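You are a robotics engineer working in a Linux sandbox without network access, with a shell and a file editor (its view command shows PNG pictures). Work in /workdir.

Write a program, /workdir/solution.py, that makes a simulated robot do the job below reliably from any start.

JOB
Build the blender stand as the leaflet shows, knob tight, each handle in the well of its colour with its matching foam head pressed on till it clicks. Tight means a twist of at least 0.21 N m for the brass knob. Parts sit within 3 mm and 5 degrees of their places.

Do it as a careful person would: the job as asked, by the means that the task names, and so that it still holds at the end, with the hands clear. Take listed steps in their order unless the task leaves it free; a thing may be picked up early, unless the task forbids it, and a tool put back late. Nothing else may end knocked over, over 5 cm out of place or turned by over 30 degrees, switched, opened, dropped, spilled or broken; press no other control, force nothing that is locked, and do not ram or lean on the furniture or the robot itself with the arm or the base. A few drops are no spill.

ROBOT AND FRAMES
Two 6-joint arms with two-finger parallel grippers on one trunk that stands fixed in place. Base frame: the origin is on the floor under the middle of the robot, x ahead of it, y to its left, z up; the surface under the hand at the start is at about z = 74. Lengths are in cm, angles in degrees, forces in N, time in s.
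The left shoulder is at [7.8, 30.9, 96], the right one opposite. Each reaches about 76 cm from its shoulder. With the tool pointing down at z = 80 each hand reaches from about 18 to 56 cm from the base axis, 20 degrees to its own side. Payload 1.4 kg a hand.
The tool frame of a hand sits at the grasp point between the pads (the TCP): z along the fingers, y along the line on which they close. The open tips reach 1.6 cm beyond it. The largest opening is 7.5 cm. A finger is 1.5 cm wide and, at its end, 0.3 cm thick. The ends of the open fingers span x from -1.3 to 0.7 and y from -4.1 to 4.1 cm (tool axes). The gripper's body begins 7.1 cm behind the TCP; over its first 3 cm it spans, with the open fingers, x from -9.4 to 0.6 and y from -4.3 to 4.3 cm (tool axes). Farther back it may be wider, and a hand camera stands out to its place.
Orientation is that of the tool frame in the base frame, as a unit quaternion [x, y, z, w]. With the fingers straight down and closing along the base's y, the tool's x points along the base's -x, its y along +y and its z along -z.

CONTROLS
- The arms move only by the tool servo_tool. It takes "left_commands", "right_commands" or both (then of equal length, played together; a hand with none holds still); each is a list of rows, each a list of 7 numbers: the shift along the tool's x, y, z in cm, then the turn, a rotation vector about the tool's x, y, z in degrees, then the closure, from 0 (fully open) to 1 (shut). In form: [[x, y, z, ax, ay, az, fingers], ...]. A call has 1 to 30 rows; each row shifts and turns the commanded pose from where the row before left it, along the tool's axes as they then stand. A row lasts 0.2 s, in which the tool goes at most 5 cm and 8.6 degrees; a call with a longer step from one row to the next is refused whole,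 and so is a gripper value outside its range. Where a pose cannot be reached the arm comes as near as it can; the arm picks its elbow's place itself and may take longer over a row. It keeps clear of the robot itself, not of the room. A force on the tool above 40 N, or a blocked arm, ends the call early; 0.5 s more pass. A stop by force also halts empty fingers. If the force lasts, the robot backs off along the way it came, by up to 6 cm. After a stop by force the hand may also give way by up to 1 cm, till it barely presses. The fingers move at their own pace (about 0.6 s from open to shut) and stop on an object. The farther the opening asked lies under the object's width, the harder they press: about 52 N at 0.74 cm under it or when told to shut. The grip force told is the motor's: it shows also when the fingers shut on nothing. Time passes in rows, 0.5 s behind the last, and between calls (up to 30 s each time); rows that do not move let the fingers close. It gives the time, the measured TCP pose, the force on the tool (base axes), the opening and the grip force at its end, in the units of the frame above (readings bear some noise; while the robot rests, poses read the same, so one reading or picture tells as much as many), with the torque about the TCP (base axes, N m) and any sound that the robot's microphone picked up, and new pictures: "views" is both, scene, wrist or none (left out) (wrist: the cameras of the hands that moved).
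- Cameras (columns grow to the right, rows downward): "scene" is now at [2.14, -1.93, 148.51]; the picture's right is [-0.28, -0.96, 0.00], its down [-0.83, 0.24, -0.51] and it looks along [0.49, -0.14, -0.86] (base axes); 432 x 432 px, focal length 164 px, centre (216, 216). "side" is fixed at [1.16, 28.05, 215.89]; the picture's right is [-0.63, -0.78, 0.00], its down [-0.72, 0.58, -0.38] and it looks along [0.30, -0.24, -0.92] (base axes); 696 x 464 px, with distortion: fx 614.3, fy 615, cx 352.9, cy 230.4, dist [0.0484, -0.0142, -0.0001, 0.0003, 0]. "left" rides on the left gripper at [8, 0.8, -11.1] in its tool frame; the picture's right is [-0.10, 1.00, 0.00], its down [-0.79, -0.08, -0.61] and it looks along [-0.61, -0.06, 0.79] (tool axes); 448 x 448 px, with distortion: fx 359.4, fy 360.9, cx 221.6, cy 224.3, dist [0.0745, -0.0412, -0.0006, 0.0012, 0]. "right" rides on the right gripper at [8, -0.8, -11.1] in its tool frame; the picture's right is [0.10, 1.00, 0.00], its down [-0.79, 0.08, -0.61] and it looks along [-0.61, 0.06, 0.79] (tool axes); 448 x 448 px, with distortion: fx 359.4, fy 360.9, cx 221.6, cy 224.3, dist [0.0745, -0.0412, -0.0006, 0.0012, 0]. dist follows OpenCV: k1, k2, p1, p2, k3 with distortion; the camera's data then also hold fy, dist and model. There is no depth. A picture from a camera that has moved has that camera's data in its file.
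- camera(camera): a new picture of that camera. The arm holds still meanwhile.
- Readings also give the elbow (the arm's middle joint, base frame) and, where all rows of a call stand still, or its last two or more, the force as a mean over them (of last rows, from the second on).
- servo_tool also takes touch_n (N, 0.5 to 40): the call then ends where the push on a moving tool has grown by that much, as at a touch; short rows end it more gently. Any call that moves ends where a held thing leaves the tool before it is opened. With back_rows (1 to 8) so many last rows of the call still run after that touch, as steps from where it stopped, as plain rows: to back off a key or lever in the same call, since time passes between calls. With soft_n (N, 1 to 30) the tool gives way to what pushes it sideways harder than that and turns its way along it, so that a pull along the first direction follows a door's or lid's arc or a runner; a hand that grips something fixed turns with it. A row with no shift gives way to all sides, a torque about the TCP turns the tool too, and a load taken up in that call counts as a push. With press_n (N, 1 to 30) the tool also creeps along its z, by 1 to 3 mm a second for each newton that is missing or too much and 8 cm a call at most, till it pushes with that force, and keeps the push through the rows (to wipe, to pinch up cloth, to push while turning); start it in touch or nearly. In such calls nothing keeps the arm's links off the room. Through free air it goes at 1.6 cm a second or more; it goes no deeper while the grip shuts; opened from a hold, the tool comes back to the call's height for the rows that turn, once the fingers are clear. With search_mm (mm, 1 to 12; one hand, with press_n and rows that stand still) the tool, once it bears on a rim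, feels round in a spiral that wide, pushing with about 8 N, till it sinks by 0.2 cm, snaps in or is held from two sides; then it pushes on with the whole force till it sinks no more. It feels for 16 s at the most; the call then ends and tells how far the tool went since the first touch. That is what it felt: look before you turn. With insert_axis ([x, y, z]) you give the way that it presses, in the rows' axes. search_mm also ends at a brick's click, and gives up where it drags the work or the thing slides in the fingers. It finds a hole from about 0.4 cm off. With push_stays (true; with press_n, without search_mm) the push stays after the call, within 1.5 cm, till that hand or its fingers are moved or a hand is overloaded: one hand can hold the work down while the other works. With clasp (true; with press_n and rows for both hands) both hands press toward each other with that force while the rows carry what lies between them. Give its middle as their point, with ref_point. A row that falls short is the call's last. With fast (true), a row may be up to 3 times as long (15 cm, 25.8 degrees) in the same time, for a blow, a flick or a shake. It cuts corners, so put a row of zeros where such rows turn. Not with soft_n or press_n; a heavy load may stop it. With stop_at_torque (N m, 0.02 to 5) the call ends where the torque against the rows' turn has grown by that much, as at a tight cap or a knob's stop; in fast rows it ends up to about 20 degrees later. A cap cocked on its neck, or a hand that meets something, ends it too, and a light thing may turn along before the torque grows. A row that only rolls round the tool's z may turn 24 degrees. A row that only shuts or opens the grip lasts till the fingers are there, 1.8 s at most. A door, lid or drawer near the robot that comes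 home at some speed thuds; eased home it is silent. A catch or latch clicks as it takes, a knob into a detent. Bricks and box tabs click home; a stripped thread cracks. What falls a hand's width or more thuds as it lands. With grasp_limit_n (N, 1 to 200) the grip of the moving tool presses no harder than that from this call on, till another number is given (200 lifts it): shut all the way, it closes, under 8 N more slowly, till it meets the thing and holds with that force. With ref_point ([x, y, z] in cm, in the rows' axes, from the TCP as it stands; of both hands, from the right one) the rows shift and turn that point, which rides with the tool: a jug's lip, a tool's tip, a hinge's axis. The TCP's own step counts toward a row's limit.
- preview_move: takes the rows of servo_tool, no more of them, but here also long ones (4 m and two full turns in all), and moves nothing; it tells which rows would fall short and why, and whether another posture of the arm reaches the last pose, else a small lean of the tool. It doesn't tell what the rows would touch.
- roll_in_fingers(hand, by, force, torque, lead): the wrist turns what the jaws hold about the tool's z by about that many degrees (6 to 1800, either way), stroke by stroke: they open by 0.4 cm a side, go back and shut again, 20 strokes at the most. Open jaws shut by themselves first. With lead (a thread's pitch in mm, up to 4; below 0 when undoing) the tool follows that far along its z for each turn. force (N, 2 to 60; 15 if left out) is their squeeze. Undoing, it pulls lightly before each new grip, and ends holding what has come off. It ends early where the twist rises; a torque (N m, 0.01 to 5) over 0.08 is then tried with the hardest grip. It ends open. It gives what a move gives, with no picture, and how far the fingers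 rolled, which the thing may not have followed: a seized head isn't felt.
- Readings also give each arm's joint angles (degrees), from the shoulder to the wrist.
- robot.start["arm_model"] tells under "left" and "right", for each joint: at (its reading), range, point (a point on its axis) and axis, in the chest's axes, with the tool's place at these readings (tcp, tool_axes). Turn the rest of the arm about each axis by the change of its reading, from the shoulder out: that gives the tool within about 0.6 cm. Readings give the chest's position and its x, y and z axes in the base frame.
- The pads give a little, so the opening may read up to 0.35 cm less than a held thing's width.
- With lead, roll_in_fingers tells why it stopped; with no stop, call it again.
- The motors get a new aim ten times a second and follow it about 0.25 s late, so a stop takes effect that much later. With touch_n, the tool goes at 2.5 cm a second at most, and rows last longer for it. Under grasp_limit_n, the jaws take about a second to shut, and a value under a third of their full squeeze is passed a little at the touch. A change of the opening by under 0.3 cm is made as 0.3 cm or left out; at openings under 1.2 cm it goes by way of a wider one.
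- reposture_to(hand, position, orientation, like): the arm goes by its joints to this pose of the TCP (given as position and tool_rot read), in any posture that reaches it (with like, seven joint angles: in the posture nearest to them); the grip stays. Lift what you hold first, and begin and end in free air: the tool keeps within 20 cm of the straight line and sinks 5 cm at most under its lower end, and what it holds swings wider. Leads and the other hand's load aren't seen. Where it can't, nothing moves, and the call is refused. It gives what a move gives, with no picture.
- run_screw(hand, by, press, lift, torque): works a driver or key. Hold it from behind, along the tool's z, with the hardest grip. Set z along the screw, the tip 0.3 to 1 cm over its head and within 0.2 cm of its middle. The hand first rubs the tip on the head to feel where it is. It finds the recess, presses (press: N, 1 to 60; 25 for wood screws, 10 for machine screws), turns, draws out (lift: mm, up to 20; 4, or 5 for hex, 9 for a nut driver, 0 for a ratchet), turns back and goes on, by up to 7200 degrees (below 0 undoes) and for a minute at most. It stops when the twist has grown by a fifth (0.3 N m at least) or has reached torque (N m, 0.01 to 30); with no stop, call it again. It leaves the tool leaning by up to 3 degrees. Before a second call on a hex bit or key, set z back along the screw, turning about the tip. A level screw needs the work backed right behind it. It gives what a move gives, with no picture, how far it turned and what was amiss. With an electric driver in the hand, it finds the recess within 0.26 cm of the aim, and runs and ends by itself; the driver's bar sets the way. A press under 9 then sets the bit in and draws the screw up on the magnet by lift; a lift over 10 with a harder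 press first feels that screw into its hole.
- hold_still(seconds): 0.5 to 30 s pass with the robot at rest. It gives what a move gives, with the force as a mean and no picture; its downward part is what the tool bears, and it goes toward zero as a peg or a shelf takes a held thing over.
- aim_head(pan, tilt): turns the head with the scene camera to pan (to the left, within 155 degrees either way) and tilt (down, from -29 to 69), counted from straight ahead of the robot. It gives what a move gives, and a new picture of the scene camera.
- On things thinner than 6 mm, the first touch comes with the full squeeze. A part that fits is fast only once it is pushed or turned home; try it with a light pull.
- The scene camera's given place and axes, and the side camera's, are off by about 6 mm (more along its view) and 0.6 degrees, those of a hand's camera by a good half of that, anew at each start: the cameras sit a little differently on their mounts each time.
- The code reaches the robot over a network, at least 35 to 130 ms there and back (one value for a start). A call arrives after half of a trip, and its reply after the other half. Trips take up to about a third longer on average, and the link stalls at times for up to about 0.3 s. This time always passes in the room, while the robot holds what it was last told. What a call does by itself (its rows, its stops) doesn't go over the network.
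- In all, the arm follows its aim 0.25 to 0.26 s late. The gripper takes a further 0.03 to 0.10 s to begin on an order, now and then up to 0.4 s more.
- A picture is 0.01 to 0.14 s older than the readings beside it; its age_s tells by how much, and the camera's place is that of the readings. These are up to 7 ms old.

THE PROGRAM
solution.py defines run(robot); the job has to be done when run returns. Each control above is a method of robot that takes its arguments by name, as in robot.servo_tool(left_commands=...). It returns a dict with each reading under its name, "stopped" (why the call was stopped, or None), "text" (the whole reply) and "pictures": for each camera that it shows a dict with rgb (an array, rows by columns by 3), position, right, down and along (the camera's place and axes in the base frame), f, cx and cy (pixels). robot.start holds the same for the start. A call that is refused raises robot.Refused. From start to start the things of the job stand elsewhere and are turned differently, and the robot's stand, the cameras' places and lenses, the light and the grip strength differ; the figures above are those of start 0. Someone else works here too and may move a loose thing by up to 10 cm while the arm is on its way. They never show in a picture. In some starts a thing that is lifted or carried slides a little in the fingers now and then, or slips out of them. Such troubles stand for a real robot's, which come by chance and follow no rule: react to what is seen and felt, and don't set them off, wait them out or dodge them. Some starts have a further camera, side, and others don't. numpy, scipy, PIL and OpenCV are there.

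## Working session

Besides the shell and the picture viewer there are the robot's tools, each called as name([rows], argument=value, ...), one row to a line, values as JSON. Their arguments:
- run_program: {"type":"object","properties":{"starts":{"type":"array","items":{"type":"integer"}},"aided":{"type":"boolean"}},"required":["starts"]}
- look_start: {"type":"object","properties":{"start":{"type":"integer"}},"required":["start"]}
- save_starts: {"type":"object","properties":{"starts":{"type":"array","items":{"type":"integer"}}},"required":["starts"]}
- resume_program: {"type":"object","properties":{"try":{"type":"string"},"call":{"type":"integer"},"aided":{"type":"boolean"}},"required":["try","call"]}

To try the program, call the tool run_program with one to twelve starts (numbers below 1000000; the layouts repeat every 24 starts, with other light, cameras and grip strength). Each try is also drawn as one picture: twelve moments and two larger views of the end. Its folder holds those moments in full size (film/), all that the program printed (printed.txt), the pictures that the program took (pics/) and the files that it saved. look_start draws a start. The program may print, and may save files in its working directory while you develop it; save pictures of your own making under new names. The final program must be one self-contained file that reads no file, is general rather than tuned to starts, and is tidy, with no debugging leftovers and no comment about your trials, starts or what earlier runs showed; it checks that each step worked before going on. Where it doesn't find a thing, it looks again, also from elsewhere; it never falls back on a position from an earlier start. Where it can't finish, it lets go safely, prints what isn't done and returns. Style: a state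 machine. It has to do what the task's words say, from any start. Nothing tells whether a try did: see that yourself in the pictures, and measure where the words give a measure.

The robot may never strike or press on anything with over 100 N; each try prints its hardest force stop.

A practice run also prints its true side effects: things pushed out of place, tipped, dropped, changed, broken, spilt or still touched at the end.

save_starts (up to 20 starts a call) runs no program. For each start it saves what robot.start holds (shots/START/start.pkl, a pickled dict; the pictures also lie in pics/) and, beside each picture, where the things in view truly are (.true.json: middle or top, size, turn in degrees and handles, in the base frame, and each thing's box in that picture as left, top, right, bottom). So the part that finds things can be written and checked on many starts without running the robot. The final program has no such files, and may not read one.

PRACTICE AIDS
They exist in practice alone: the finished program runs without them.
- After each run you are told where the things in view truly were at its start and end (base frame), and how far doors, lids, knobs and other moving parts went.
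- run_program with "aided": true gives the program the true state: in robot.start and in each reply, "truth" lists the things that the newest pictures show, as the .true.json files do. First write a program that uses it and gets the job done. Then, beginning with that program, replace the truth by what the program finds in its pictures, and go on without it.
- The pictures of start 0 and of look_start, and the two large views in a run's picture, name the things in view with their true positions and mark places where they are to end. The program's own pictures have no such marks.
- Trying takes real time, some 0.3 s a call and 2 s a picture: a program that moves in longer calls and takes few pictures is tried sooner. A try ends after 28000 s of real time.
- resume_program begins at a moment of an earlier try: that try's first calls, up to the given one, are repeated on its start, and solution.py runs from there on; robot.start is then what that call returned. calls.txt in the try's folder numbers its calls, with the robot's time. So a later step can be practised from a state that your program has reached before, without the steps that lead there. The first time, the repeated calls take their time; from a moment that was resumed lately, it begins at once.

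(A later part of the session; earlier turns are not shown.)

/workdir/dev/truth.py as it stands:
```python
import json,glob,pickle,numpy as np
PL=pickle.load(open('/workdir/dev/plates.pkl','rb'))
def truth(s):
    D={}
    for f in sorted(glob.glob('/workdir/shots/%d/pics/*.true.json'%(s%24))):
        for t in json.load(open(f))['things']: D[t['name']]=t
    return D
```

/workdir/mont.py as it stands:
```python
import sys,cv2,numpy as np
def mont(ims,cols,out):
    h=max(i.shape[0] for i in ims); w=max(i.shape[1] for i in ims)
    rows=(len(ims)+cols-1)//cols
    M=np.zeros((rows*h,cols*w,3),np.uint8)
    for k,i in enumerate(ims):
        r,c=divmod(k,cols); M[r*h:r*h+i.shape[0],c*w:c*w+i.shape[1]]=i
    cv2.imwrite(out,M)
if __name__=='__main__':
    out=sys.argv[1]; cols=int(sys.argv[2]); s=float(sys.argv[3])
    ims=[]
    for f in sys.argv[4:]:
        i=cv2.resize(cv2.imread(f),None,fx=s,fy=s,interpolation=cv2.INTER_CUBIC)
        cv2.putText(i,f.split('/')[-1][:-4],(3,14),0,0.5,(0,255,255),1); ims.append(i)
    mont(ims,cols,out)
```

```bash
cd /workdir; cat src/j_scout.py src/j_seat.py
```

```text
# ---------------------------------------------------------------------------------------------- looking around

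# places to look at, in the plate's frame on an arm's own side: x, y, distance, slope of the view, its turn outward
SURVEY = ((-17, 12, 38, 20, 0), (-17, 32, 38, 20, 0), (-4, 34, 36, 25, 20), (10, 34, 36, 35, 0), (10, 16, 34, 35, 0),
          (-6, 18, 36, 25, 30))
ROUND_THE_PLATE = ((0, 0, 30, 25, 0), (0, 0, 30, 35, 45), (0, 0, 32, 60, 35), (0, 0, 30, 55, 0), (0, 0, 32, 60, -35),
                   (0, 0, 30, 35, -50))


def parking(arm):
    return pose([26, 45 * SIDE[arm.hand], 103], attitude(30 * SIDE[arm.hand], 10))


def facing(yaw, scale):
    """A cost for the yaws of a camera that should face one way."""
    return lambda yaws: (wrap(yaws - yaw) / scale) ** 2


class Scout:
    """Moves the arms through free air, and finds things with their cameras."""

    def __init__(self, rig, bench, planner):
        self.rig, self.bench, self.planner = rig, bench, planner

    def go(self, arm, goal, pace=3.0, rest=2):
        up, across, down = self.planner.route(arm, goal)
        self.rig.follow(arm, [*up[1:], *across[1:], *down[1:]], pace, rest)

    def park(self, arm):
        if np.linalg.norm(step_to(arm.tool, parking(arm))) > 5:
            self.go(arm, parking(arm), rest=0)

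    def viewpoint(self, arm, *wish):
        options = self.planner.viewpoints(arm, *wish)
        if not options:
            raise Trouble(f"no place for the {arm.hand} camera")
        return options[0][1]

    def look_at(self, arm, *wish):
        self.go(arm, self.viewpoint(arm, *wish), rest=1)
        return self.rig.look(arm)[0]

    def nearest_arm(self, point):
        return min(self.rig.arms, key=lambda arm: np.linalg.norm(arm.kinematics.root - point))

    def sweep(self, stops):
        """Pictures of places beside the plate, from one arm after the other."""
        shots = []
        for arm in self.rig.arms:
            self.park(self.rig.other(arm))
            for x, y, distance, slope, aside in stops:
                point = apply(self.bench.plate, [x, y * SIDE[arm.hand], 0])
                yaw = heading(point - arm.kinematics.root) + aside * SIDE[arm.hand]
                self.go(arm, self.viewpoint(arm, point, distance, slope, facing(yaw, 20)), rest=1)
                picture = self.rig.pictures(arm)[0]
                shots.append(Shot(arm, arm.read, arm.gap, picture))
        return shots

    def inspect(self, part, rough):
        """Two close looks at where a part should be. Gives its fitted pose, or None if it isn't there."""
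        bench, point = self.bench, apply(rough, part.height / 2 * Z)
        arm, hiders = self.nearest_arm(point), bench.hiders((part.name, "post"))
        self.park(self.rig.other(arm))
        distance = 20 + part.radius + 0.7 * part.height
        views = [self.look_at(arm, point, distance, 10, lambda yaws: 0, hiders)]
        first, along = heading(point - views[0].eye), heading(rough[:3, 2])

        def yaw_cost(yaws):
            if part.square and slope_of(rough) > 30:
                return (wrap(yaws - along, 180) / 20) ** 2
            return excess(45 - abs(wrap(yaws - first)), 20)

        views.append(self.look_at(arm, point, distance, 50, yaw_cost, hiders))
        clean = unexplained(bench, views, part)
        options = [(0, rough[:3, 3], rough[:3, 2]), polish(bench, clean, part, rough[:3, 3], rough[:3, 2], (0.3, 0.25, 0.15)),
                   search_at(bench, clean, part, point, [0])]
        if slopes_of(part) and max(option[0] for option in options) < 0.85:
            options += [search_at(bench, clean, part, point, [slope]) for slope in slopes_of(part)]
        fits = [measure(bench, views, part, pose(foot, swing(Z, axis))) for _, foot, axis in options]
        scores = [likeness(clean, part, found.pose[None, :3, 3], found.pose[None, :3, 2])[0] for found in fits]
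        found, score = max(zip(fits, scores), key=lambda pair: pair[0].share + pair[1])
        log("inspect", part.name, found.pose[:3, 3], "slope", slope_of(found.pose), "yaw", heading(found.pose[:3, 0]), "share", found.share, found.count, "like", score, [slope_of(f.pose) for f in fits], [f.share + s for f, s in zip(fits, scores)])  # dev
        show("inspect", views, part.shape, found.pose)  # dev
        if part.reversible and not bench.over_seat(part, found.pose) and not bore_seen(views, part, found.pose):
            return None
        return found.pose if found.share > 0.5 and score > 0.4 else None

    def anchored_views(self, arms, point, hiders=()):
        """Pictures from some hands, set right by the stand near a point, and how many pixels each may still be off."""
        views = self.rig.look(*arms)
        return views, [anchor(self.bench, view, point, hiders) for view in views]

    def witness(self, part):
        """Whether a part is seen in its seat from the side, by one hand's camera or else by the other's."""
        point = apply(self.bench.seat(part), part.grip * Z)
        hiders = self.bench.hiders((part.name, *part.mates))
        for arm in sorted(self.rig.arms, key=lambda arm: np.linalg.norm(arm.kinematics.root - point)):
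            self.park(self.rig.other(arm))
            self.go(arm, self.viewpoint(arm, point, 28, 62, lambda yaws: 0, hiders))
            if confirm(self.bench, *self.anchored_views([arm], point), part):
                return True
        return False

    def hunt(self, part, near):
        """Looks for a part round a place, then on the whole table. Gives its fitted pose, or None."""
        if near is not None:
            arm = self.nearest_arm(near)
            self.park(self.rig.other(arm))
            ahead = heading(near - arm.kinematics.root)
            views = [self.look_at(arm, np.r_[near[:2], MAT_TOP], 42, 25, facing(ahead + aside, 25)) for aside in (-45, 0, 45)]
            found = self.verify(part, views, near, 2)
            if found is not None:
                return found
        return self.verify(part, [view_of(shot) for shot in self.sweep(SURVEY + ROUND_THE_PLATE[:1])], None, 4)

    def verify(self, part, views, near, count):
        """Inspects the likeliest places of a part in some pictures."""
        tried = []
        for score, rough in search(self.bench, unexplained(self.bench, views, part), part, near):
            if score > 0.3 and len(tried) < count and all(np.linalg.norm(rough[:3, 3] - spot) > 2 for spot in tried):
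                log("seek", score, rough[:3, 3], slope_of(rough))  # dev
                tried.append(rough[:3, 3])
                found = self.inspect(part, rough)
                if found is not None:
                    return found
        return None


# ---------------------------------------------------------------------------------------------- putting a part in

FLEX = 0.022  # cm that the hand gives, unseen by the joints, for each newton
PITCH, TIGHT = 0.1, 0.28  # of the stud: cm a turn, and the twist in N m to which the knob is turned
PECKS = ((0, 0, 0), (1, 0, 0), (-1, 0, 0), (0, 1, 2), (0, -1, -2), (0, 0, 0), (1.5, 1, -3), (-1.5, 1, 3), (1.5, -1, 3),
         (-1.5, -1, -3))  # where to try a mouth: ahead, to the left (in steps of PECK) and twisted
PECK = 0.12


class Fitter:
    """Guides the part in one hand into its place, while the other hand's camera looks on."""

    def __init__(self, scout, arm, place):
        self.scout, self.rig, self.bench, self.arm, self.place = scout, scout.rig, scout.bench, arm, place
        self.part, self.aside = arm.load.part, pose()

    def tool_for(self, rise):
        """The tool's pose that holds the part so high above its place."""
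        return shifted(self.place @ self.aside, rise * Z) @ inverse(self.arm.load.pose)

    def rise(self):
        return (self.arm.tool @ self.arm.load.pose)[2, 3] - self.place[2, 3] + FLEX * max(self.arm.force[2] - 2, 0)

    def call_observer(self):
        """Brings the other hand's camera to look at the mouth of the place, across this hand's line of sight."""
        arm, part = self.arm, self.part
        observer, mouth = self.rig.other(arm), self.place[:3, 3] + part.entry * Z
        ahead = heading(mouth - (arm.tool @ arm.mount)[:3, 3])
        hiders = hand_shapes(self.tool_for(part.entry), arm.gap) + self.bench.hiders(("post", *part.mates))
        viewpoint = self.scout.viewpoint(observer, mouth, 27, 68, lambda yaws: excess(abs(abs(wrap(yaws - ahead)) - 90) - 15, 18),
                                         hiders, [mouth + 0.8 * Z])
        log("observer", wrap(heading(mouth - (viewpoint @ observer.mount)[:3, 3]) - ahead), (viewpoint @ observer.mount)[:3, 3] - mouth)  # dev
        self.scout.go(observer, viewpoint)

    def sight(self):
        """Looks at the held part and the stand, and notes how the part is held."""
        arm, part, bench = self.arm, self.part, self.bench
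        held = (part.shape, arm.tool @ arm.load.pose)
        views, slack = self.scout.anchored_views([arm, self.rig.other(arm)], self.place[:3, 3] + part.entry * Z, [held])
        if part.kind == "head":
            handle = bench.parts[part.mates[0]]
            found = fit([(view, hiders + [held]) for view, hiders in sights_of(bench, views, handle)], handle.shape,
                        handle.pose, bench.seat(handle), [0.05, 0.05, 0.1, 1.5, 1.5, 0.01], (6, 4, 2.5, 2), slack)
            log("  handle", step_to(bench.seat(handle), found.pose), found.share, found.count)  # dev
            if found.share > 0.4:
                handle.pose = found.pose
                self.place[:3, 3] = apply(handle.pose, COLLAR_TOP * Z)
        was = arm.tool @ arm.load.pose  # dev
        found = measure_held(bench, arm, views, [0.3, 0.3, 0.3, 3, 4, 3], slack)
        show("sight", views, part.shape, found.pose, bench.hiders())  # dev
        log("  sight: change", step_to(was, found.pose), "share", found.share, found.count, "at", step_to(self.place, found.pose), slack)  # dev

    def lower(self, rise, step, limit=np.inf, learn=0.3):
        """Lowers the part in steps to a height above its place; tells whether it got there without pushing too hard."""
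        arm, start, foot = self.arm, self.rise(), self.arm.load.pose[:3, 3]
        for height in np.linspace(start, rise, math.ceil(abs(start - rise) / step) + 1)[1:]:
            self.rig.steer(arm, self.tool_for(height), foot, 0)
            log("   to %.2f" % height, step_to(shifted(self.place, height * Z), arm.tool @ arm.load.pose), "F", arm.force, "T", arm.torque, "rise", self.rise())  # dev
            if arm.force[2] > limit:
                return False
            if arm.force[2] < 4:
                arm.learn(self.tool_for(height), foot, learn)
        return True

    def enter(self, mouth, depth, limit):
        """Takes the part from above a mouth to a depth in it. Where it is held up there, it tries a little aside."""
        ahead = about(Z, heading(self.place[:3, 3] - self.arm.kinematics.root) - heading(self.place[:3, 0]))
        for count, (x, y, twist) in enumerate(PECKS):
            if self.rise() < mouth - depth:
                self.aside = pose(self.aside[:3, 3] / 2)
                return
            self.aside = pose(ahead @ [x * PECK, y * PECK, 0], about(Z, twist * self.part.square))
            if count:
                log("  PECK", count)  # dev
                self.lower(mouth + 0.8, 0.6)
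                if not (x or y):
                    self.sight()
            if self.lower(mouth + 0.3, 0.3, limit):
                self.lower(mouth - depth - 0.6, 0.25, limit)
        if self.rise() > mouth - depth:
            raise Trouble(f"the {self.part.name} doesn't go into its place")

    def slide_on(self):
        """Takes a part with a square bore down the post."""
        self.enter(POST_TOP - self.part.seat[2], 0.7, 11)
        drop = self.part.drop(self.arm.tool[2, 2])
        self.lower(drop if drop else -0.3, 0.6, 12, 0.15)

    def sink(self):
        """Takes a handle through its hole in the disc and into its well."""
        self.enter(self.part.entry, 0.7, 7)
        self.lower(WELL_DEPTH + 0.8, 0.6, 9, 0.15)
        self.enter(WELL_DEPTH, 0.33, 7)
        self.lower(-0.6, 0.3, 6)

    def press_on(self):
        """Sets a head on its pin and presses till it clicks."""
        arm, rig = self.arm, self.rig
        self.lower(-0.4, 0.25, 5)
        self.sight()  # dev
        rig.said, base = "", arm.aim
        for force in (4, 8, 12, 16, 20, 25, 30):
            rig.play(arm, arm.spread([arm.aim, base + arm.push(force)], 0.3, 1.5)[1:])
            log("   press", force, step_to(self.place, arm.tool @ arm.load.pose), "F", arm.force, "T", arm.torque, "gap", arm.gap, "rise", self.rise())  # dev
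            if "click" in rig.said:
                break
        rig.play(arm, arm.spread([arm.aim, base], 0.3, 1.5)[1:])
        self.sight()  # dev


class Turner:
    """Turns the knob on its stud, stroke by stroke."""

    def __init__(self, rig, planner, arm, tool):
        self.rig, self.arm, self.part = rig, arm, planner.bench.parts["knob"]
        self.axis, self.tool, self.yaw, self.turned = planner.bench.seat(self.part)[:3, 3], tool, 0.0, 0.0
        yaws = np.arange(-60.0, 61, 5)
        tools = self.tools(yaws)
        free = planner.hold_costs(arm, tools, self.part.width + RELEASE_ROOM, 0, ("knob", *self.part.mates)) < 7
        blocked = np.r_[-65, yaws[~free & (yaws != 0)], 65]
        self.end, self.start = blocked[blocked < 0].max() + 5, blocked[blocked > 0].min() - 5
        log("  turner", self.start, self.end)  # dev
        if self.start - self.end < 10:
            raise Trouble("no room to turn the knob")

    def tools(self, yaws):
        return pose(self.axis - self.turned / 360 * PITCH * Z, about(Z, yaws)) @ pose(-self.axis) @ self.tool

    def swing(self, yaw, step, **options):
        yaws = np.linspace(self.yaw, yaw, math.ceil(abs(yaw - self.yaw) / step) + 2)[1:]
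        knots = self.arm.spread([self.arm.angles, *self.arm.kinematics.solve(self.tools(yaws))[0]], 1.0, step)
        try:
            self.rig.play(self.arm, self.arm.aims_for(knots[1:]), **options)
        finally:
            self.yaw = turn_of(self.arm.tool[:3, :3] @ self.tool[:3, :3].T)[2]

    def regrip(self, force):
        self.rig.grip(self.arm, self.part.width + RELEASE_ROOM, rows=1)
        self.swing(self.start, 7)
        self.arm.learn(self.tools(self.start), PAD, 0.3)
        self.rig.steer(self.arm, self.tools(self.start))
        self.rig.grip(self.arm, 0, force, rows=1)

    def stroke(self, step, torque):
        """Turns on till the stroke ends; tells whether the twist has grown by a torque before that."""
        start, tight = self.yaw, False
        try:
            self.swing(self.end, step, stop_at_torque=torque)
        except Stopped as stop:
            if "torque" not in str(stop):
                raise
            tight = True
        self.turned += start - self.yaw
        log("  stroke", self.turned, tight, "T", self.arm.torque, "F", self.arm.force, "miss", step_to(self.tools(self.yaw), self.arm.tool), "gap", self.arm.gap)  # dev
        return tight

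    def tighten(self):
        """Runs the knob down with a light grip. It is tight when two more strokes with the hardest grip end early."""
        stops = 0
        self.rig.grip(self.arm, 0, LIGHT_GRIP, rows=1)
        while self.turned < 12 * 360:
            stops = stops + 1 if (self.stroke(3, TIGHT) if stops else self.stroke(6, 0.2)) else 0
            if stops == 3:
                return
            self.regrip(FULL_GRIP if stops else LIGHT_GRIP)
        raise Trouble("the knob doesn't get tight")
```

```bash
cd /workdir; cat src/k_job.py dev/tail.py dev/replay.py dev/rp.py dev/ed.py dev/dump.py dev/sh.py build.py lg.sh
```

```text
# ---------------------------------------------------------------------------------------------- the job

PATIENCE = 8  # troubles and detours with one part before it is given up


class Job:
    """The state machine. Each state is a method that returns the next one."""

    def __init__(self, robot):
        self.robot, self.rig = robot, Rig(robot)
        self.bench = self.planner = self.scout = None
        self.part = self.choice = self.arm = self.fitter = None
        self.aside, self.shut_in = False, []  # whether the part is only to be set down elsewhere; others that are
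        self.troubles, self.reviews = Counter(), 0

    def run(self):
        state = self.survey
        while state:
            log("--", state.__name__, self.part.name if self.part else "")  # dev
            try:
                state = state()
            except (Trouble, ArithmeticError, ValueError, LookupError, cv2.error) as trouble:
                print(f"Trouble: {trouble}.")
                if not isinstance(trouble, Trouble): log("CRASH", traceback.format_exc())  # dev
                self.troubles[self.part] += 1
                state = self.recover if self.troubles[self.part] < PATIENCE + 3 else self.finish

    # ------------------------------------------------------------------ finding things

    def survey(self):
        """Finds the plate, calibrates the arms on it and maps the table."""
        for arm in self.rig.arms:
            self.rig.follow(arm, [arm.kinematics.solve(parking(arm))[0]], rest=0)
        scene = View(self.robot.aim_head(pan=0, tilt=55)["pictures"]["scene"])
        rough, _ = spot_plate(scene, (25, -35), (75, 35))
        bench = self.bench = Bench(rough)
        self.planner = Planner(self.rig, bench)
        self.scout = Scout(self.rig, bench, self.planner)
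        shots = self.scout.sweep(SURVEY + ROUND_THE_PLATE)
        sightings = [(shot, *seen) for shot in shots for seen in [sight_plate(shot, rough)] if seen]
        bench.plate = calibrate(self.rig.arms, sightings, rough)
        log("plate", self.bench.plate[:3, 3], heading(self.bench.plate[:3, 0]), len(sightings), [a.offsets for a in self.rig.arms])  # dev
        take_stock(bench, [view_of(shot) for shot in shots])
        self.shut_in = [part for part in bench.parts.values() if self.planner.shut_in(part)]
        log("shut in", [part.name for part in self.shut_in])  # dev
        return self.choose

    def choose(self):
        """The next part of the leaflet's first open step: far seats first, and what gave trouble last."""
        todo = [part for part in self.bench.parts.values() if not part.seated]
        if not todo:
            return self.review
        self.shut_in = [part for part in self.shut_in if self.troubles[part] < 3]
        part = min(self.shut_in or todo, key=lambda p: (p.step, self.troubles[p] // 3, -self.bench.seat(p)[0, 3]))
        self.part, self.aside, self.fitter = part, bool(self.shut_in), None
        if self.part.name in SKIP: self.part.seated = True; return self.choose  # dev
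        if self.part.kind == STOP: return None  # dev
        return self.locate if self.troubles[part] < PATIENCE else self.finish

    def locate(self):
        part = self.part
        found = None if part.pose is None else self.scout.inspect(part, part.pose)
        if found is None:
            part.lose()
            found = self.scout.hunt(part, part.last_seen)
        if found is None:
            self.troubles[part] += 1
            raise Trouble(f"the {part.name} is nowhere to be seen")
        part.pose, part.keyed = found, not part.square or slope_of(found) < 25
        return self.plan

    def plan(self):
        """Chooses the arm and the grip. Where there is none, a part that is in the way is moved first."""
        self.choice = self.planner.pick(self.part, self.aside)
        if self.choice is not None:
            return self.approach
        blocker = None if self.aside else self.planner.blocker(self.part)
        if blocker is None:
            raise Trouble(f"no way to take the {self.part.name}")
        self.part, self.aside = blocker, True
        return self.locate

    # ------------------------------------------------------------------ taking a part

    def approach(self):
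        part, choice = self.part, self.choice
        arm, part.pose = choice.arm, choice.pose
        self.arm = arm
        log("pick", arm.hand, "cost", choice.cost, "angles", arm.kinematics.solve(choice.pose @ choice.grip)[0], "tilt", angle_between((choice.pose @ choice.grip)[:3, 2], -Z))  # dev
        self.scout.park(self.rig.other(arm))
        self.rig.grip(arm, part.width + PICK_ROOM, rows=0)
        self.scout.go(arm, shifted(part.pose @ choice.grip, PICK_RISE * Z))
        views = self.rig.look(arm)
        found = fit(sights_of(self.bench, views, part), part.known_shape, part.pose, pose(part.middle),
                    [0.2, 0.2, 0.05, 0.5, 0.5, 0.5], (10, 6, 3, 2))
        log("hover", found.pose[:3, 3] - part.pose[:3, 3], "share", found.share, found.count)  # dev
        show("hover", views, part.shape, found.pose)  # dev
        if found.share < 0.45:
            raise Trouble(f"the {part.name} isn't where it was")
        part.pose = found.pose
        return self.grasp

    def grasp(self):
        part, arm, rig = self.part, self.arm, self.rig
        place, tool = part.pose, part.pose @ self.choice.grip
        rig.straight(arm, shifted(tool, 1.2 * Z))
        rig.steer(arm, shifted(tool, 0.6 * Z))
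        rig.steer(arm, tool)
        before = arm.tool  # dev
        rig.grip(arm, 0)
        log("grasp: miss", step_to(before, tool), "gap", arm.gap, "of", part.width, "force", arm.force, "moved", step_to(before, arm.tool))  # dev
        if not part.fills(arm.gap):
            raise Trouble(f"the fingers missed the {part.name}")
        arm.load = Load(part, inverse(arm.tool) @ place)
        part.lose()
        if self.bench.over_seat(part, place):
            seat = self.bench.seat(part)
            spin = heading(place[:3, 0]) - heading(seat[:3, 0])
            self.fitter = Fitter(self.scout, arm, seat @ pose(rotation=about(Z, spin - wrap(spin, 90) * part.square)))
            return self.align
        rig.straight(arm, shifted(arm.tool, PICK_RISE * Z))
        return self.heft

    def heft(self):
        """Sees how the part lies in the fingers."""
        views = self.rig.look(self.arm)
        was = self.arm.tool @ self.arm.load.pose  # dev
        found = measure_held(self.bench, self.arm, views, [0.15, 0.15, 0.15, 2, 3, 2])
        log("held", step_to(was, found.pose), "share", found.share, found.count, "gap", self.arm.gap)  # dev
        show("held", views, self.part.shape, found.pose)  # dev
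        return self.carry

    def carry(self):
        part, arm, bench = self.part, self.arm, self.bench
        place, to_seat = self.planner.put(arm, self.aside)
        if to_seat and part.kind == "handle":
            holes = apply(bench.parts["disc"].pose, [well(colour) for colour in COLOURS])
            place[:2, 3] = (place[:2, 3] + holes[cdist(holes, [place[:3, 3]]).argmin(), :2]) / 2
        fitter = Fitter(self.scout, arm, place)
        log("put", to_seat, place[:3, 3], "slope", slope_of(place), "angles", arm.kinematics.solve(fitter.tool_for(0))[0], "tilt", angle_between(fitter.tool_for(0)[:3, 2], -Z))  # dev
        self.scout.park(self.rig.other(arm))
        self.scout.go(arm, fitter.tool_for(part.entry + 2 if to_seat else 4), pace=2.0)
        self.fitter = fitter
        return self.align if to_seat else self.set_down

    def set_down(self):
        """Puts the part on the mat, to take it anew."""
        self.fitter.lower(-0.4, 0.4, 6)
        self.part.pose = self.arm.tool @ self.arm.load.pose
        self.let_go(PICK_RISE)
        self.troubles[self.part] += 1
        self.shut_in = [part for part in self.shut_in if part is not self.part]
        return self.choose

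    # ------------------------------------------------------------------ putting it in

    def align(self):
        part, fitter = self.part, self.fitter
        fitter.call_observer()
        for rise in (1.4, 0.5):
            if fitter.rise() > part.entry + rise:
                fitter.lower(part.entry + rise, 0.3, 12)
            fitter.sight()
        return {"knob": self.screw_on, "head": self.press_on}.get(part.kind, self.insert)

    def insert(self):
        if self.part.square:
            self.fitter.slide_on()
        else:
            self.fitter.sink()
        return self.release

    def screw_on(self):
        fitter = self.fitter
        fitter.enter(self.part.entry, 0.2, 5)
        fitter.aside = pose()
        self.scout.park(self.rig.other(self.arm))
        Turner(self.rig, self.planner, self.arm, fitter.tool_for(fitter.rise() - 0.1)).tighten()
        return self.release

    def press_on(self):
        self.fitter.press_on()
        return self.release

    def let_go(self, rise):
        arm = self.arm
        self.rig.grip(arm, self.part.width + RELEASE_ROOM)
        arm.load = None
        self.rig.straight(arm, shifted(arm.tool, rise * Z))

    def release(self):
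        part = self.part
        top = STUD_TOP - part.seat[2] if part.square else part.height
        rise, part.pose = self.fitter.rise(), self.fitter.place
        self.let_go(max(top + 1.8 - part.grip - rise, 2))
        return self.check

    def check(self):
        part = self.part
        views, slack = self.scout.anchored_views(self.rig.arms, apply(part.pose, part.grip * Z))
        part.seated = confirm(self.bench, views, slack, part) or self.scout.witness(part)
        if not part.seated:
            raise Trouble(f"the {part.name} isn't in its place")
        return self.choose

    # ------------------------------------------------------------------ troubles and the end

    def recover(self):
        """Goes on with a part that is still in the hand, or sets it down for a new grip; else starts that part anew."""
        part, arm, fitter = self.part, self.arm, self.fitter
        if part is None:
            return self.survey
        if arm is None or arm.load is None:
            return self.open_up
        self.fitter = None
        if not part.fills(arm.gap):
            arm.load, part.last_seen = None, apply(arm.tool, PAD)
            return self.open_up
        if fitter and part.fastens and fitter.rise() < part.entry - 0.3 or self.troubles[part] > PATIENCE + 1:
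            part.pose = arm.tool @ arm.load.pose
            self.let_go(3)
            return self.choose
        self.rig.straight(arm, fitter.tool_for(part.entry + 2) if fitter else shifted(arm.tool, Z))
        self.aside = self.aside or self.troubles[part] % 2 == 0
        return self.carry if self.aside else self.heft

    def open_up(self):
        if self.arm is not None and self.arm.closure == 1:
            self.rig.grip(self.arm, self.part.width + RELEASE_ROOM)
        return self.choose

    def review(self):
        """Looks the finished stand over from both sides."""
        self.reviews += 1
        views, slack, middle = [], [], self.bench.plate[:3, 3] + 7 * Z
        for arm in self.rig.arms:
            self.scout.park(self.rig.other(arm))
            for aside in (-35, 35):
                yaw = heading(middle - arm.kinematics.root) + aside
                self.scout.go(arm, self.scout.viewpoint(arm, middle, 34, 62, facing(yaw, 15)))
                seen = self.scout.anchored_views([arm], middle)
                views, slack = views + seen[0], slack + seen[1]
        for part in self.bench.parts.values():
            if part.name != "spacer":
                part.seated = confirm(self.bench, views, slack, part) or self.scout.witness(part)
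        done = all(part.seated for part in self.bench.parts.values())
        return self.finish if done or self.reviews > 2 else self.choose

    def finish(self):
        """Takes both hands clear and tells how things stand."""
        for arm in self.rig.arms if self.scout else ():
            try:
                if arm.closure == 1:
                    self.rig.grip(arm, arm.gap + RELEASE_ROOM)
                    arm.load = None
                self.scout.park(arm)
            except Trouble as trouble:
                print(f"Trouble: {trouble}.")
        undone = [part.name for part in (self.bench.parts if self.bench else all_parts()).values() if not part.seated]
        print(f"Not done: {', '.join(undone)}." if undone else "The stand is built.")


def run(robot):
    Job(robot).run()


import pickle, os, re, time, traceback
np.set_printoptions(precision=2, suppress=True, linewidth=200)
DEV = {"n": 0, "t0": time.process_time(), "show": None}
def _f(a):
    if isinstance(a, (float, np.floating)): return "%.2f" % a
    if isinstance(a, (list, tuple)): return "[" + " ".join(_f(x) for x in a) + "]"
    if isinstance(a, np.ndarray): return "[" + " ".join(_f(float(x)) for x in a.ravel()) + "]"
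    return str(a)
def log(*a):
    if DEV.get("file"): print("%4d" % DEV["n"], *map(_f, a), file=DEV["file"], flush=True)
    else: print("%4d" % DEV["n"], *map(_f, a))
def show(tag, views, shape, place, others=()):
    if DEV["show"]: DEV["show"](tag, views, shape, place, others)
class Recorder:
    def __init__(s, robot):
        s.robot, s.start, s.Refused, s.log = robot, robot.start, robot.Refused, []
        s.keep("start", {}, robot.start)
    def keep(s, name, kw, r):
        r = dict(r); r["pictures"] = {c: {k: v for k, v in p.items() if k != "rgb"} for c, p in (r.get("pictures") or {}).items()}
        s.log.append((name, kw, r))
    def __getattr__(s, name):
        def call(**kw):
            r = getattr(s.robot, name)(**kw); DEV["n"] += 1; s.keep(name, kw, r)
            extra = [l for l in r["text"].split("\n") if not re.match(r"(t:|left|right|chest|head pan)", l)]
            if extra or r["stopped"]: log("   TEXT", r["stopped"], extra)
            return r
        return call
def run(robot):
    rec = Recorder(robot); DEV["file"] = open("log.txt", "w")
    import builtins; globals()["print"] = lambda *a, **k: builtins.print(*a, **k) if k else log("PRINT", *a)
    try:
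        job = Job(rec); DEV["job"] = job; job.run()
    except Exception:
        log("CRASH", traceback.format_exc()); builtins.print("CRASH")
    finally:
        log("cpu", time.process_time() - DEV["t0"], "sim", rec.log[-1][2]["t"])
        pickle.dump(rec.log, open("log.pkl", "wb"))
"""replay.py RUN [first last]: runs the current source on a recorded try; draws the fits of calls first..last into v/show.png"""
from lib import *
import lib
class End(BaseException): pass
class Replay:
    class Refused(Exception): pass
    def __init__(s,run,last=10**9):
        s.run=run; s.L=pickle.load(open(run+'/log.pkl','rb')); s.num=dict(zip([i for i,l in enumerate(s.L) if l[2]['pictures']],sorted({int(os.path.basename(f).split('_')[0]) for f in glob.glob(run+'/pics/*.png')}))); s.i=0; s.last=last; s.start=s.get(0)
    def get(s,i):
        r=dict(s.L[i][2]); r['pictures']={c:dict(p,rgb=cv2.imread('%s/pics/%03d_%s.png'%(s.run,s.num[i],c))[...,::-1].copy()) for c,p in r['pictures'].items()}
        return r
    def __getattr__(s,name):
        def call(**kw):
            s.i+=1
            if s.i>=len(s.L) or s.i>s.last: raise End()
            n,k,_=s.L[s.i]
            if n!=name or set(k)!=set(kw): print('DIVERGED at',s.i); raise End()
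            DEV['n']=s.i; return s.get(s.i)
        return call
def overlay(view,shape,place,others=(),half=3.2,size=330):
    c=apply(place,np.mean([p.middle for p in shape.pieces],0)); half=max(half,max(p.radius+np.linalg.norm(apply(place,p.middle)-c) for p in shape.pieces)*1.15)
    px=view.project(c); k=size/2/(half*view.focal[0]/np.linalg.norm(c-view.eye))
    M=np.array([[-k,0,size/2+k*px[0]],[0,-k,size/2+k*px[1]]])
    im=cv2.warpAffine(np.clip(view.rgb,0,255).astype(np.uint8)[...,::-1].copy(),M,(size,size),flags=cv2.INTER_CUBIC)
    for sh,pl,col in [(s,p,(0,255,255)) for s,p in others]+[(shape,place,(255,0,255))]:
        for pts,_,_,_ in sh.marks(view,pl,view.hands+[(s,p) for s,p in list(others)+[(shape,place)] if s is not sh]):
            for q in view.project(apply(pl,pts))@M[:,:2].T+M[:,2]: cv2.circle(im,tuple(np.rint(q).astype(int).tolist()),1,col,-1)
    return im
def replay(run,first=0,last=10**9,tags=None,quiet=False,out='/workdir/v/show.png',cols=5):
    ims=[]
    def sh(tag,views,shape,place,others):
        if DEV['n']>=first and (tags is None or tag in tags):
            for v in views:
                im=overlay(v,shape,place,others); cv2.putText(im,'%d %s'%(DEV['n'],tag),(3,14),0,.5,(0,0,255),2); ims.append(im)
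    DEV['show']=sh; job=Job(Replay(run,last)); DEV['job']=job
    g=vars(lib); old=g['log']; g['log']=lambda *a: old(*a) if DEV['n']>=first and not quiet else None
    try: job.run()
    except End: pass
    g['log']=old
    if ims: mont(ims[:30],cols,out)
    return job
if __name__=='__main__':
    a=sys.argv; replay('/workdir/runs/'+a[1],int(a[2]) if len(a)>2 else 0,int(a[3]) if len(a)>3 else 10**9,a[4].split(',') if len(a)>4 else None,quiet=True)
from replay import *
import lib
a=sys.argv; replay('/workdir/runs/'+a[1],int(a[2]),int(a[3]),a[4].split(',') if len(a)>4 else None,quiet=True)
def edit(p,*pairs):
    p='/workdir/src/'+p; s=open(p).read()
    for a,b in zip(pairs[::2],pairs[1::2]):
        if isinstance(a,tuple):
            assert s.count(a[0])==1,(p,s.count(a[0]),a); i=s.index(a[0]); j=s.index(a[1],i+1) if a[1] else len(s); s=s[:i]+b+s[j:]
        else:
            assert s.count(a)==1,(p,s.count(a),a); s=s.replace(a,b)
    open(p,'w').write(s)
"""dump.py OUT RUN... : the views of all fits in some tries, compactly"""
from replay import *
import lib
vars(lib)['log']=lambda *a:None
out=[]
def slim(v):
    return dict(rgb=np.clip(v.rgb,0,255).astype(np.uint8),position=v.eye,right=v.pose[:3,0],down=v.pose[:3,1],along=v.pose[:3,2],f=v.focal[0],fy=v.focal[1],cx=v.centre[0],cy=v.centre[1],dist=v.dist,hands=[(k,p) for s,p in v.hands for k,t in enumerate([FINGERS[1],FINGERS[-1],RAIL,BACK_OF_HAND]) if s is t])
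for run in sys.argv[2:]:
    job=Job(Replay('/workdir/runs/'+run))
    DEV['show']=lambda tag,views,shape,place,others: out.append((run,DEV['n'],tag,job.part.name,[slim(v) for v in views],place.copy(),job.bench.plate))
    try: job.run()
    except End: pass
    except Exception as e: print(run,repr(e))
pickle.dump(out,open(sys.argv[1],'wb'))
"""sh.py pkl run n1,n2,... : overlays of dumped fits"""
from replay import *
a=sys.argv; D=pickle.load(open('/workdir/'+a[1],'rb')); P=all_parts(); ims=[]
for spec in a[2:]:
    r,ns=spec.split(':'); ns=[int(x) for x in ns.split(',')]
    for run,n,tag,name,views,place,plate in D:
        if run.endswith('start'+r) and n in ns:
            for d in views:
                im=overlay(fat(d),P[name].shape,place,size=300); cv2.putText(im,'%s %d %s'%(r,n,tag),(3,14),0,.5,(0,0,255),2); ims.append(im)
mont(ims[:30],6,'/workdir/v/show.png')
import sys,glob,re
# build.py final | build.py dev [extra python lines...]
src=''.join(open(f).read() for f in sorted(glob.glob('/workdir/src/*.py')))
if sys.argv[1]=='final': out=''.join(l for l in src.splitlines(True) if not l.rstrip().endswith('# dev'))
else: out=src+'\nSKIP,STOP,LAX=(),None,False\n'+open('/workdir/dev/tail.py').read()+'\n'+'\n'.join(open(a).read() if a.endswith('.py') else a for a in sys.argv[2:])+'\n'
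compile(out,'solution.py','exec'); open('/workdir/solution.py','w').write(out); print(len(out.splitlines()),'lines')
#!/bin/bash
# lg.sh RUN first last [all]
awk -v a=$2 -v b=$3 '$1>=a && $1<=b' runs/$1/log.txt | if [ -z "$4" ]; then grep -v "^ *[0-9]* *to \|-- \|^ *[0-9]* found"; else cat; fi | cut -c1-${W:-190}
```

```bash
cd /workdir; cat dev/lib.py; grep -n "head" runs/016_start20/log.txt | grep "\-\- press_on" | head; W=170 ./lg.sh 016_start20 1000 1085 all | head -150
```

```text
import sys,pickle,time,os,glob; sys.path.insert(0,'/workdir/dev'); sys.path.insert(0,'/workdir')
for f in sorted(glob.glob('/workdir/src/*.py')): exec(compile(open(f).read(),f,'exec'))
from mont import mont
from truth import truth,PL
np.set_printoptions(precision=2,suppress=True,linewidth=170)
def rd(r,h): return pose(r[h+'_position'],Rotation.from_quat(r[h+'_tool_rot']).as_matrix())
SKIP,STOP,LAX=(),None,True

exec(compile(open('/workdir/dev/tail.py').read(),'tail.py','exec'))
def fat(d):
    v=View(d); v.hands=[([FINGERS[1],FINGERS[-1],RAIL,BACK_OF_HAND][k],p) for k,p in d['hands']]; v.cover(v.hands); return vgrep: warning: stray \ before -
```

```bash
cd /workdir; grep -n "press_on" runs/016_start*/log.txt | head -40
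```

```text
runs/016_start0/log.txt:789: 917 -- press_on teal head
runs/016_start0/log.txt:895:1053 -- press_on yellow head
runs/016_start0/log.txt:965:1122 -- press_on purple head
runs/016_start0/log.txt:1004:1155 -- press_on purple head
runs/016_start0/log.txt:1045:1195 -- press_on orange head
runs/016_start0/log.txt:1085:1234 -- press_on orange head
runs/016_start0/log.txt:1141:1291 -- press_on pink head
runs/016_start0/log.txt:1186:1333 -- press_on red head
runs/016_start0/log.txt:1238:1373 -- press_on green head
runs/016_start13/log.txt:743: 841 -- press_on teal head
runs/016_start13/log.txt:781: 878 -- press_on teal head
runs/016_start13/log.txt:827: 916 -- press_on green head
runs/016_start13/log.txt:878: 961 -- press_on green head
runs/016_start13/log.txt:926: 999 -- press_on blue head
runs/016_start13/log.txt:979:1044 -- press_on blue head
runs/016_start13/log.txt:1026:1082 -- press_on yellow head
runs/016_start13/log.txt:1070:1118 -- press_on purple head
runs/016_start13/log.txt:1118:1160 -- press_on orange head
runs/016_start13/log.txt:1161:1199 -- press_on pink head
runs/016_start13/log.txt:1208:1238 -- press_on red head
runs/016_start13/log.txt:1271:1297 -- press_on red head
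runs/016_start13/log.txt:1323:1351 -- press_on green head
runs/016_start13/log.txt:1389:1407 -- press_on blue head
runs/016_start4/log.txt:760: 857 -- press_on teal head
runs/016_start4/log.txt:862: 960 -- press_on blue head
runs/016_start4/log.txt:911:1007 -- press_on green head
runs/016_start4/log.txt:953:1044 -- press_on green head
runs/016_start4/log.txt:1015:1093 -- press_on purple head
runs/016_start4/log.txt:1083:1159 -- press_on yellow head
runs/016_start4/log.txt:1133:1201 -- press_on pink head
runs/016_start4/log.txt:1190:1264 -- press_on orange head
runs/016_start4/log.txt:1230:1303 -- press_on orange head
runs/016_start4/log.txt:1273:1343 -- press_on red head
runs/016_start4/log.txt:1311:1377 -- press_on blue head
runs/016_start4/log.txt:1389:1446 -- press_on green head
runs/016_start9/log.txt:1024:1082 -- press_on blue head
runs/016_start9/log.txt:1088:1133 -- press_on green head
runs/016_start9/log.txt:1145:1180 -- press_on purple head
runs/016_start9/log.txt:1187:1217 -- press_on purple head
runs/016_start9/log.txt:1249:1269 -- press_on yellow head
```

```bash
cd /workdir; W=175 ./lg.sh 016_start13 815 945 all | head -130
```

```text
 815    to -0.34 [0.02 -0.02 0.37 -0.15 0.05 -0.06] F [-3.88 3.85 9.21] T [0.21 0.13 0.07] rise 0.19
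 815 -- release red handle
 817 -- check red handle
 818 check red handle [0.07 0.00 0.21] slope 1.00 yaw 44.99 share 0.95 86 sz 0.02 [0.10 0.10]
 818 -- choose red handle
 818 -- locate teal head
 823 inspect teal head [24.22 -46.69 74.93] slope 19.33 yaw -0.13 share 0.99 79 like 0.89 [17.33 19.33 17.59] [1.87 1.88 1.87]
 823 -- plan teal head
 823 -- approach teal head
 823 pick right cost 1.72 angles [-55.59 40.10 111.47 46.62 -17.83 -1.42] tilt 25.26
 826 hover [-0.04 0.09 0.03] share 1.00 41
 826 -- grasp teal head
 830 grasp: miss [0.37 -0.18 0.10 -0.37 0.54 0.22] gap 2.65 of 2.79 force [0.36 -0.51 3.28] moved [0.00 0.00 0.01 -0.12 -0.06 0.04]
 831 -- heft teal head
 832 held [0.09 0.16 0.10 0.09 -0.30 -0.20] share 0.93 37 gap 2.65
 832 -- carry teal head
 832 put True [51.86 -11.82 83.69] slope 0.00 angles [12.75 50.08 63.44 64.99 -9.38 102.25] tilt 9.50
 834 -- align teal head
 834 observer 47.04 [-22.59 13.04 6.99]
 836    to 2.38 [0.05 -0.37 -0.17 -0.22 -0.19 -0.11] F [-9.03 -2.48 -0.20] T [0.01 0.04 0.07] rise 2.21
 837    to 2.20 [0.05 -0.24 -0.15 -0.19 -0.22 -0.11] F [-7.28 -1.88 0.25] T [-0.02 0.08 0.02] rise 2.05
 838   handle [0.08 0.03 0.16 -0.10 0.40 -39.73] 0.89 42
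 838   sight: change [0.16 -0.07 -0.18 1.55 -1.76 0.48] share 0.85 46 at [0.11 -0.40 1.71 1.35 -1.98 0.38] [0.10 0.10]
 839    to 1.50 [-0.09 -0.30 -0.05 -0.13 -0.16 0.33] F [-10.15 -2.51 -1.00] T [-0.02 -0.07 0.07] rise 1.45
 840    to 1.30 [0.11 0.03 -0.12 -0.07 -0.29 0.33] F [-4.56 -1.54 0.50] T [0.01 -0.07 0.03] rise 1.18
 841   handle [0.09 0.03 0.13 -0.09 0.99 -39.73] 0.95 40
 841   sight: change [0.10 0.02 -0.05 2.55 -0.65 -0.46] share 0.85 46 at [0.11 0.04 1.15 2.45 -0.90 -0.15] [0.10 0.10]
 841 -- press_on teal head
 842    to 0.93 [-0.09 -0.04 -0.04 -0.25 -0.07 -0.21] F [-10.46 -2.82 -0.59] T [0.08 -0.04 0.03] rise 0.89
 843    to 0.71 [0.07 0.18 0.14 0.14 -0.24 -0.23] F [-4.03 -1.45 3.78] T [-0.06 0.06 0.04] rise 0.88
 844    to 0.49 [0.04 0.21 0.31 0.57 0.05 -0.35] F [8.11 0.40 9.63] T [-0.04 0.12 0.01] rise 0.97
 845   handle [0.08 0.02 0.12 -0.19 0.33 -39.74] 0.95 36
 845   sight: change [-0.09 0.07 0.08 0.90 2.09 0.66] share 0.85 44 at [0.03 0.30 0.90 1.49 2.11 0.33] [0.10 0.10]
 846    press 4 [0.02 0.30 0.82 1.87 2.24 0.14] F [6.25 -0.07 12.00] T [-0.05 0.12 0.01] gap 2.65 rise 1.04
 847    press 8 [0.03 0.33 0.76 1.78 2.42 0.25] F [5.39 -0.50 14.00] T [-0.06 0.11 -0.05] gap 2.65 rise 1.02
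 848    press 12 [0.04 0.33 0.67 1.59 2.48 0.27] F [3.10 -0.71 15.97] T [-0.07 0.09 -0.03] gap 2.65 rise 0.98
 849    press 16 [-0.08 0.32 0.57 1.57 2.80 0.21] F [-2.11 -1.70 16.29] T [0.15 0.11 -0.02] gap 2.65 rise 0.89
 850    press 20 [-0.08 0.26 0.51 1.54 2.85 0.12] F [2.51 -0.27 20.98] T [0.00 0.15 0.02] gap 2.65 rise 0.93
 851    press 25 [-0.13 0.20 0.35 1.40 2.93 0.19] F [-1.86 -1.91 22.21] T [0.14 0.20 -0.03] gap 2.65 rise 0.80
 852    press 30 [-0.13 0.16 0.20 1.16 3.07 0.18] F [-1.19 -1.51 25.11] T [0.16 0.12 -0.03] gap 2.65 rise 0.70
 854   handle [0.07 0.02 0.13 -0.21 0.13 -39.74] 1.00 31
 854   sight: change [0.02 -0.05 0.00 -4.69 -3.40 -0.44] share 0.87 48 at [0.01 0.34 0.81 -2.65 -0.83 -0.15] [0.10 0.10]
 854 -- release teal head
 856 -- check teal head
 857 check teal head [0.38 0.25 0.93] slope 1.17 yaw -30.50 share 0.92 70 sz 0.02 [0.10 0.10]
 860 check teal head [0.18 0.13 1.05] slope 0.45 yaw -29.96 share 0.96 24 sz 0.07 [0.10]
 863 check teal head [0.32 0.20 0.95] slope 1.06 yaw -29.99 share 0.90 26 sz 0.07 [0.10]
 863 PRINT Trouble: the teal head isn't in its place.
 863 -- recover teal head
 863 -- open_up teal head
 863 -- choose teal head
 863 -- locate teal head
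 868 inspect teal head [52.42 -11.63 84.77] slope 7.80 yaw -0.17 share 0.88 67 like 0.70 [7.80 36.93 0.00 45.00 90.00 135.00 180.00] [1.58 0.84 0.00 0.00 0.00 0.00 0.00]
 868 -- plan teal head
 868 -- approach teal head
 868 pick right cost 0.00 angles [21.68 41.39 74.44 41.38 0.62 1.55] tilt 22.80
 871 hover [-0.15 -0.13 -0.02] share 0.98 45
 871 -- grasp teal head
 875 grasp: miss [0.08 0.01 0.03 -0.09 0.07 0.03] gap 2.62 of 2.79 force [-1.04 -0.52 2.77] moved [-0.07 0.11 0.03 0.06 -0.22 0.08]
 875 -- align teal head
 875 observer -54.63 [-24.41 14.10 10.26]
 877   handle [0.08 0.01 0.12 -0.31 0.49 -39.73] 0.94 51
 877   sight: change [0.09 0.20 -0.08 -1.35 1.65 0.04] share 0.84 37 at [0.41 0.25 0.88 1.36 -5.69 0.16] [0.10 0.10]
 878   handle [0.08 0.01 0.14 -0.39 0.39 -39.74] 0.87 47
 878   sight: change [0.03 -0.03 -0.04 -1.14 0.84 0.07] share 0.82 37 at [0.45 0.20 0.83 0.22 -4.85 0.18] [0.10 0.10]
 878 -- press_on teal head
 879    to 0.65 [0.24 0.06 0.11 -0.05 -0.64 -0.12] F [-8.52 -3.44 0.88] T [-0.03 -0.10 0.04] rise 0.76
 880    to 0.44 [0.51 0.14 0.29 0.27 -1.12 -0.18] F [1.63 0.40 7.33] T [-0.09 0.03 -0.01] rise 0.85
 881   handle [0.10 -0.00 0.12 -0.11 1.24 -39.73] 0.86 44
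 881   sight: change [-0.03 0.01 0.08 0.48 0.73 0.45] share 0.82 36 at [0.37 0.23 0.84 0.74 -0.39 0.28] [0.10 0.10]
 882    press 4 [0.33 0.26 0.75 0.68 -0.21 0.36] F [-4.83 -2.16 7.64] T [0.00 -0.04 0.05] gap 2.62 rise 0.87
 883    press 8 [0.27 0.19 0.66 0.77 -0.19 0.28] F [-1.24 -0.51 11.78] T [-0.09 0.03 -0.01] gap 2.62 rise 0.87
 884    press 12 [0.30 0.19 0.57 0.76 -0.09 0.27] F [-3.91 -1.11 14.71] T [-0.09 -0.03 0.01] gap 2.62 rise 0.85
 885    press 16 [0.14 0.16 0.27 0.58 0.16 0.34] F [-0.02 -0.59 15.22] T [0.06 -0.09 -0.03] gap 2.62 rise 0.56
 886    press 20 [-0.04 0.04 0.06 0.53 0.61 0.26] F [-1.37 -0.71 17.00] T [0.03 -0.11 0.00] gap 2.62 rise 0.39
 887    TEXT None [heard: snap]
 887    press 25 [-0.19 -0.01 -0.11 0.23 0.84 0.30] F [1.42 0.36 19.31] T [-0.03 -0.03 0.00] gap 2.59 rise 0.27
 888    press 30 [-0.30 -0.13 -0.21 0.06 1.31 0.19] F [0.08 -0.16 20.87] T [0.03 -0.11 0.01] gap 2.59 rise 0.20
 890   handle [0.09 -0.01 0.11 0.41 1.55 -39.72] 0.91 39
 890   sight: change [0.14 -0.07 -0.06 3.95 -7.10 -0.11] share 0.74 34 at [0.12 0.07 0.24 4.44 -6.55 0.10] [0.10 0.10]
 890 -- release teal head
 892 -- check teal head
 893 check teal head [-0.05 -0.02 0.24] slope 1.81 yaw -0.54 share 0.78 58 sz 0.02 [0.10 0.10]
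 893 -- choose teal head
 893 -- locate green head
 898 inspect green head [30.26 -27.65 74.83] slope 0.00 yaw -0.00 share 0.95 72 like 0.91 [0.00 0.00 0.00] [1.86 1.86 1.86]
 898 -- plan green head
 898 -- approach green head
 898 pick right cost 0.33 angles [5.51 15.80 141.03 13.16 0.09 0.50] tilt 10.00
 901 hover [0.05 -0.04 0.05] share 0.91 39
 901 -- grasp green head
 905 grasp: miss [0.01 -0.01 0.02 0.09 -0.22 0.09] gap 2.67 of 2.79 force [2.67 -0.32 5.55] moved [0.03 -0.03 0.03 0.04 -0.14 0.14]
 906 -- heft green head
 907 held [-0.19 -0.06 0.22 0.68 -3.14 0.07] share 0.86 30 gap 2.67
 907 -- carry green head
 907 put True [50.06 -16.21 83.69] slope 0.00 angles [19.53 50.02 60.86 63.77 -4.11 -40.44] tilt 6.74
 908 -- align green head
 908 observer -151.34 [0.00 29.54 5.21]
 910    to 2.65 [0.30 0.33 -0.05 -0.08 0.00 0.14] F [-3.55 -0.97 1.09] T [0.00 0.03 -0.05] rise 2.61
 911    to 2.43 [0.11 0.30 -0.13 0.06 0.22 -0.02] F [-0.17 0.21 1.05] T [-0.04 0.03 -0.02] rise 2.30
 912    to 2.20 [0.13 0.25 -0.01 -0.04 0.15 -0.03] F [0.05 0.52 2.17] T [0.00 0.07 -0.04] rise 2.19
 913   handle [0.12 -0.04 0.18 0.68 -0.30 -70.72] 0.86 30
 913   slid? [0.75 0.20 0.30 3.61 -42.39 0.51] 0.73 30 was 0.61 30
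 913   slid? [0.91 0.21 0.01 3.50 -37.64 0.03] 0.57 24 was 0.61 30
 913   sight: change [0.31 0.10 -0.21 -2.60 2.00 0.01] share 0.61 30 at [0.48 0.42 1.78 -2.60 2.14 -0.03] [0.10 0.10]
 914    to 1.54 [-0.06 0.03 -0.08 -0.39 0.32 -0.28] F [10.33 3.59 0.39] T [-0.10 0.05 -0.06] rise 1.46
 915    to 1.30 [0.06 -0.07 0.10 -0.36 0.05 -0.30] F [-2.27 -0.53 0.31] T [-0.08 0.07 -0.07] rise 1.40
 916   handle [0.12 -0.03 0.06 0.14 -0.74 -70.72] 0.83 25
 916   slid? [0.08 0.00 0.86 4.40 -41.55 -0.86] 0.66 29 was 0.61 30
 916   slid? [0.50 0.13 0.30 2.80 -37.25 -1.24] 0.63 27 was 0.61 30
 916   sight: change [0.08 0.06 -0.18 0.13 2.03 0.31] share 0.61 30 at [0.05 -0.08 1.33 -0.22 2.09 -0.01] [0.10 0.10]
 916 -- press_on green head
 917    to 1.09 [-0.09 0.05 -0.11 -0.02 0.43 0.07] F [9.98 3.25 -0.04] T [-0.10 0.07 -0.07] rise 0.98
 918    to 0.84 [-0.04 0.03 -0.10 -0.08 0.34 0.12] F [5.05 1.43 0.38] T [-0.08 0.03 -0.08] rise 0.74
 919    to 0.59 [0.01 0.03 0.11 -0.17 0.21 0.09] F [8.34 2.80 5.11] T [-0.04 0.06 -0.07] rise 0.77
 920   handle [0.14 -0.02 0.01 -0.66 -0.42 -70.71] 0.89 25
 920   slid? [0.12 -0.07 0.79 3.31 -43.47 -1.76] 0.71 29 was 0.62 29
 920   slid? [0.40 0.13 0.04 2.04 -19.11 -0.40] 0.49 21 was 0.62 29
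 920   sight: change [-0.01 -0.09 -0.03 -0.82 -1.15 0.07] share 0.62 29 at [-0.10 -0.01 0.72 -0.99 -0.95 0.17] [0.10 0.10]
 921    press 4 [-0.13 -0.04 0.68 -0.92 -0.99 0.17] F [2.32 1.22 4.73] T [-0.07 0.03 -0.06] gap 2.67 rise 0.74
 922    press 8 [-0.13 -0.04 0.60 -0.74 -1.05 0.10] F [-7.82 -1.60 4.34] T [-0.01 -0.06 -0.05] gap 2.67 rise 0.66
 923    press 12 [-0.12 0.01 0.55 -0.73 -1.03 0.14] F [2.54 1.19 11.32] T [0.03 0.02 -0.08] gap 2.67 rise 0.76
 924    press 16 [-0.14 -0.01 0.47 -0.71 -0.99 0.12] F [-4.51 -1.10 12.37] T [0.03 -0.01 -0.06] gap 2.67 rise 0.70
 925    press 20 [-0.13 -0.01 0.42 -0.65 -1.00 0.11] F [-3.06 -0.68 16.71] T [0.05 -0.12 -0.08] gap 2.67 rise 0.75
 926    press 25 [-0.21 0.03 0.29 -0.79 -1.10 0.11] F [1.55 0.77 20.31] T [0.08 0.00 -0.05] gap 2.67 rise 0.69
 927    press 30 [-0.47 0.10 -0.17 -0.35 -0.22 0.07] F [-3.36 -0.89 16.91] T [-0.01 0.03 -0.07] gap 2.67 rise 0.16
 929   handle [0.13 -0.02 0.09 -0.29 -0.14 -70.71] 0.81 17
 929   slid? [-0.13 -0.07 1.07 2.86 -39.74 -1.88] 0.81 34 was 0.53 24
 929   slid? [0.06 -0.04 1.09 3.79 -50.12 -2.41] 0.79 33 was 0.81 34
 929   sight: change [-0.13 -0.07 1.07 2.86 -39.74 -1.88] share 0.81 34 at [-0.30 -0.15 1.35 2.25 -40.59 -1.52] [0.10 0.10]
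```

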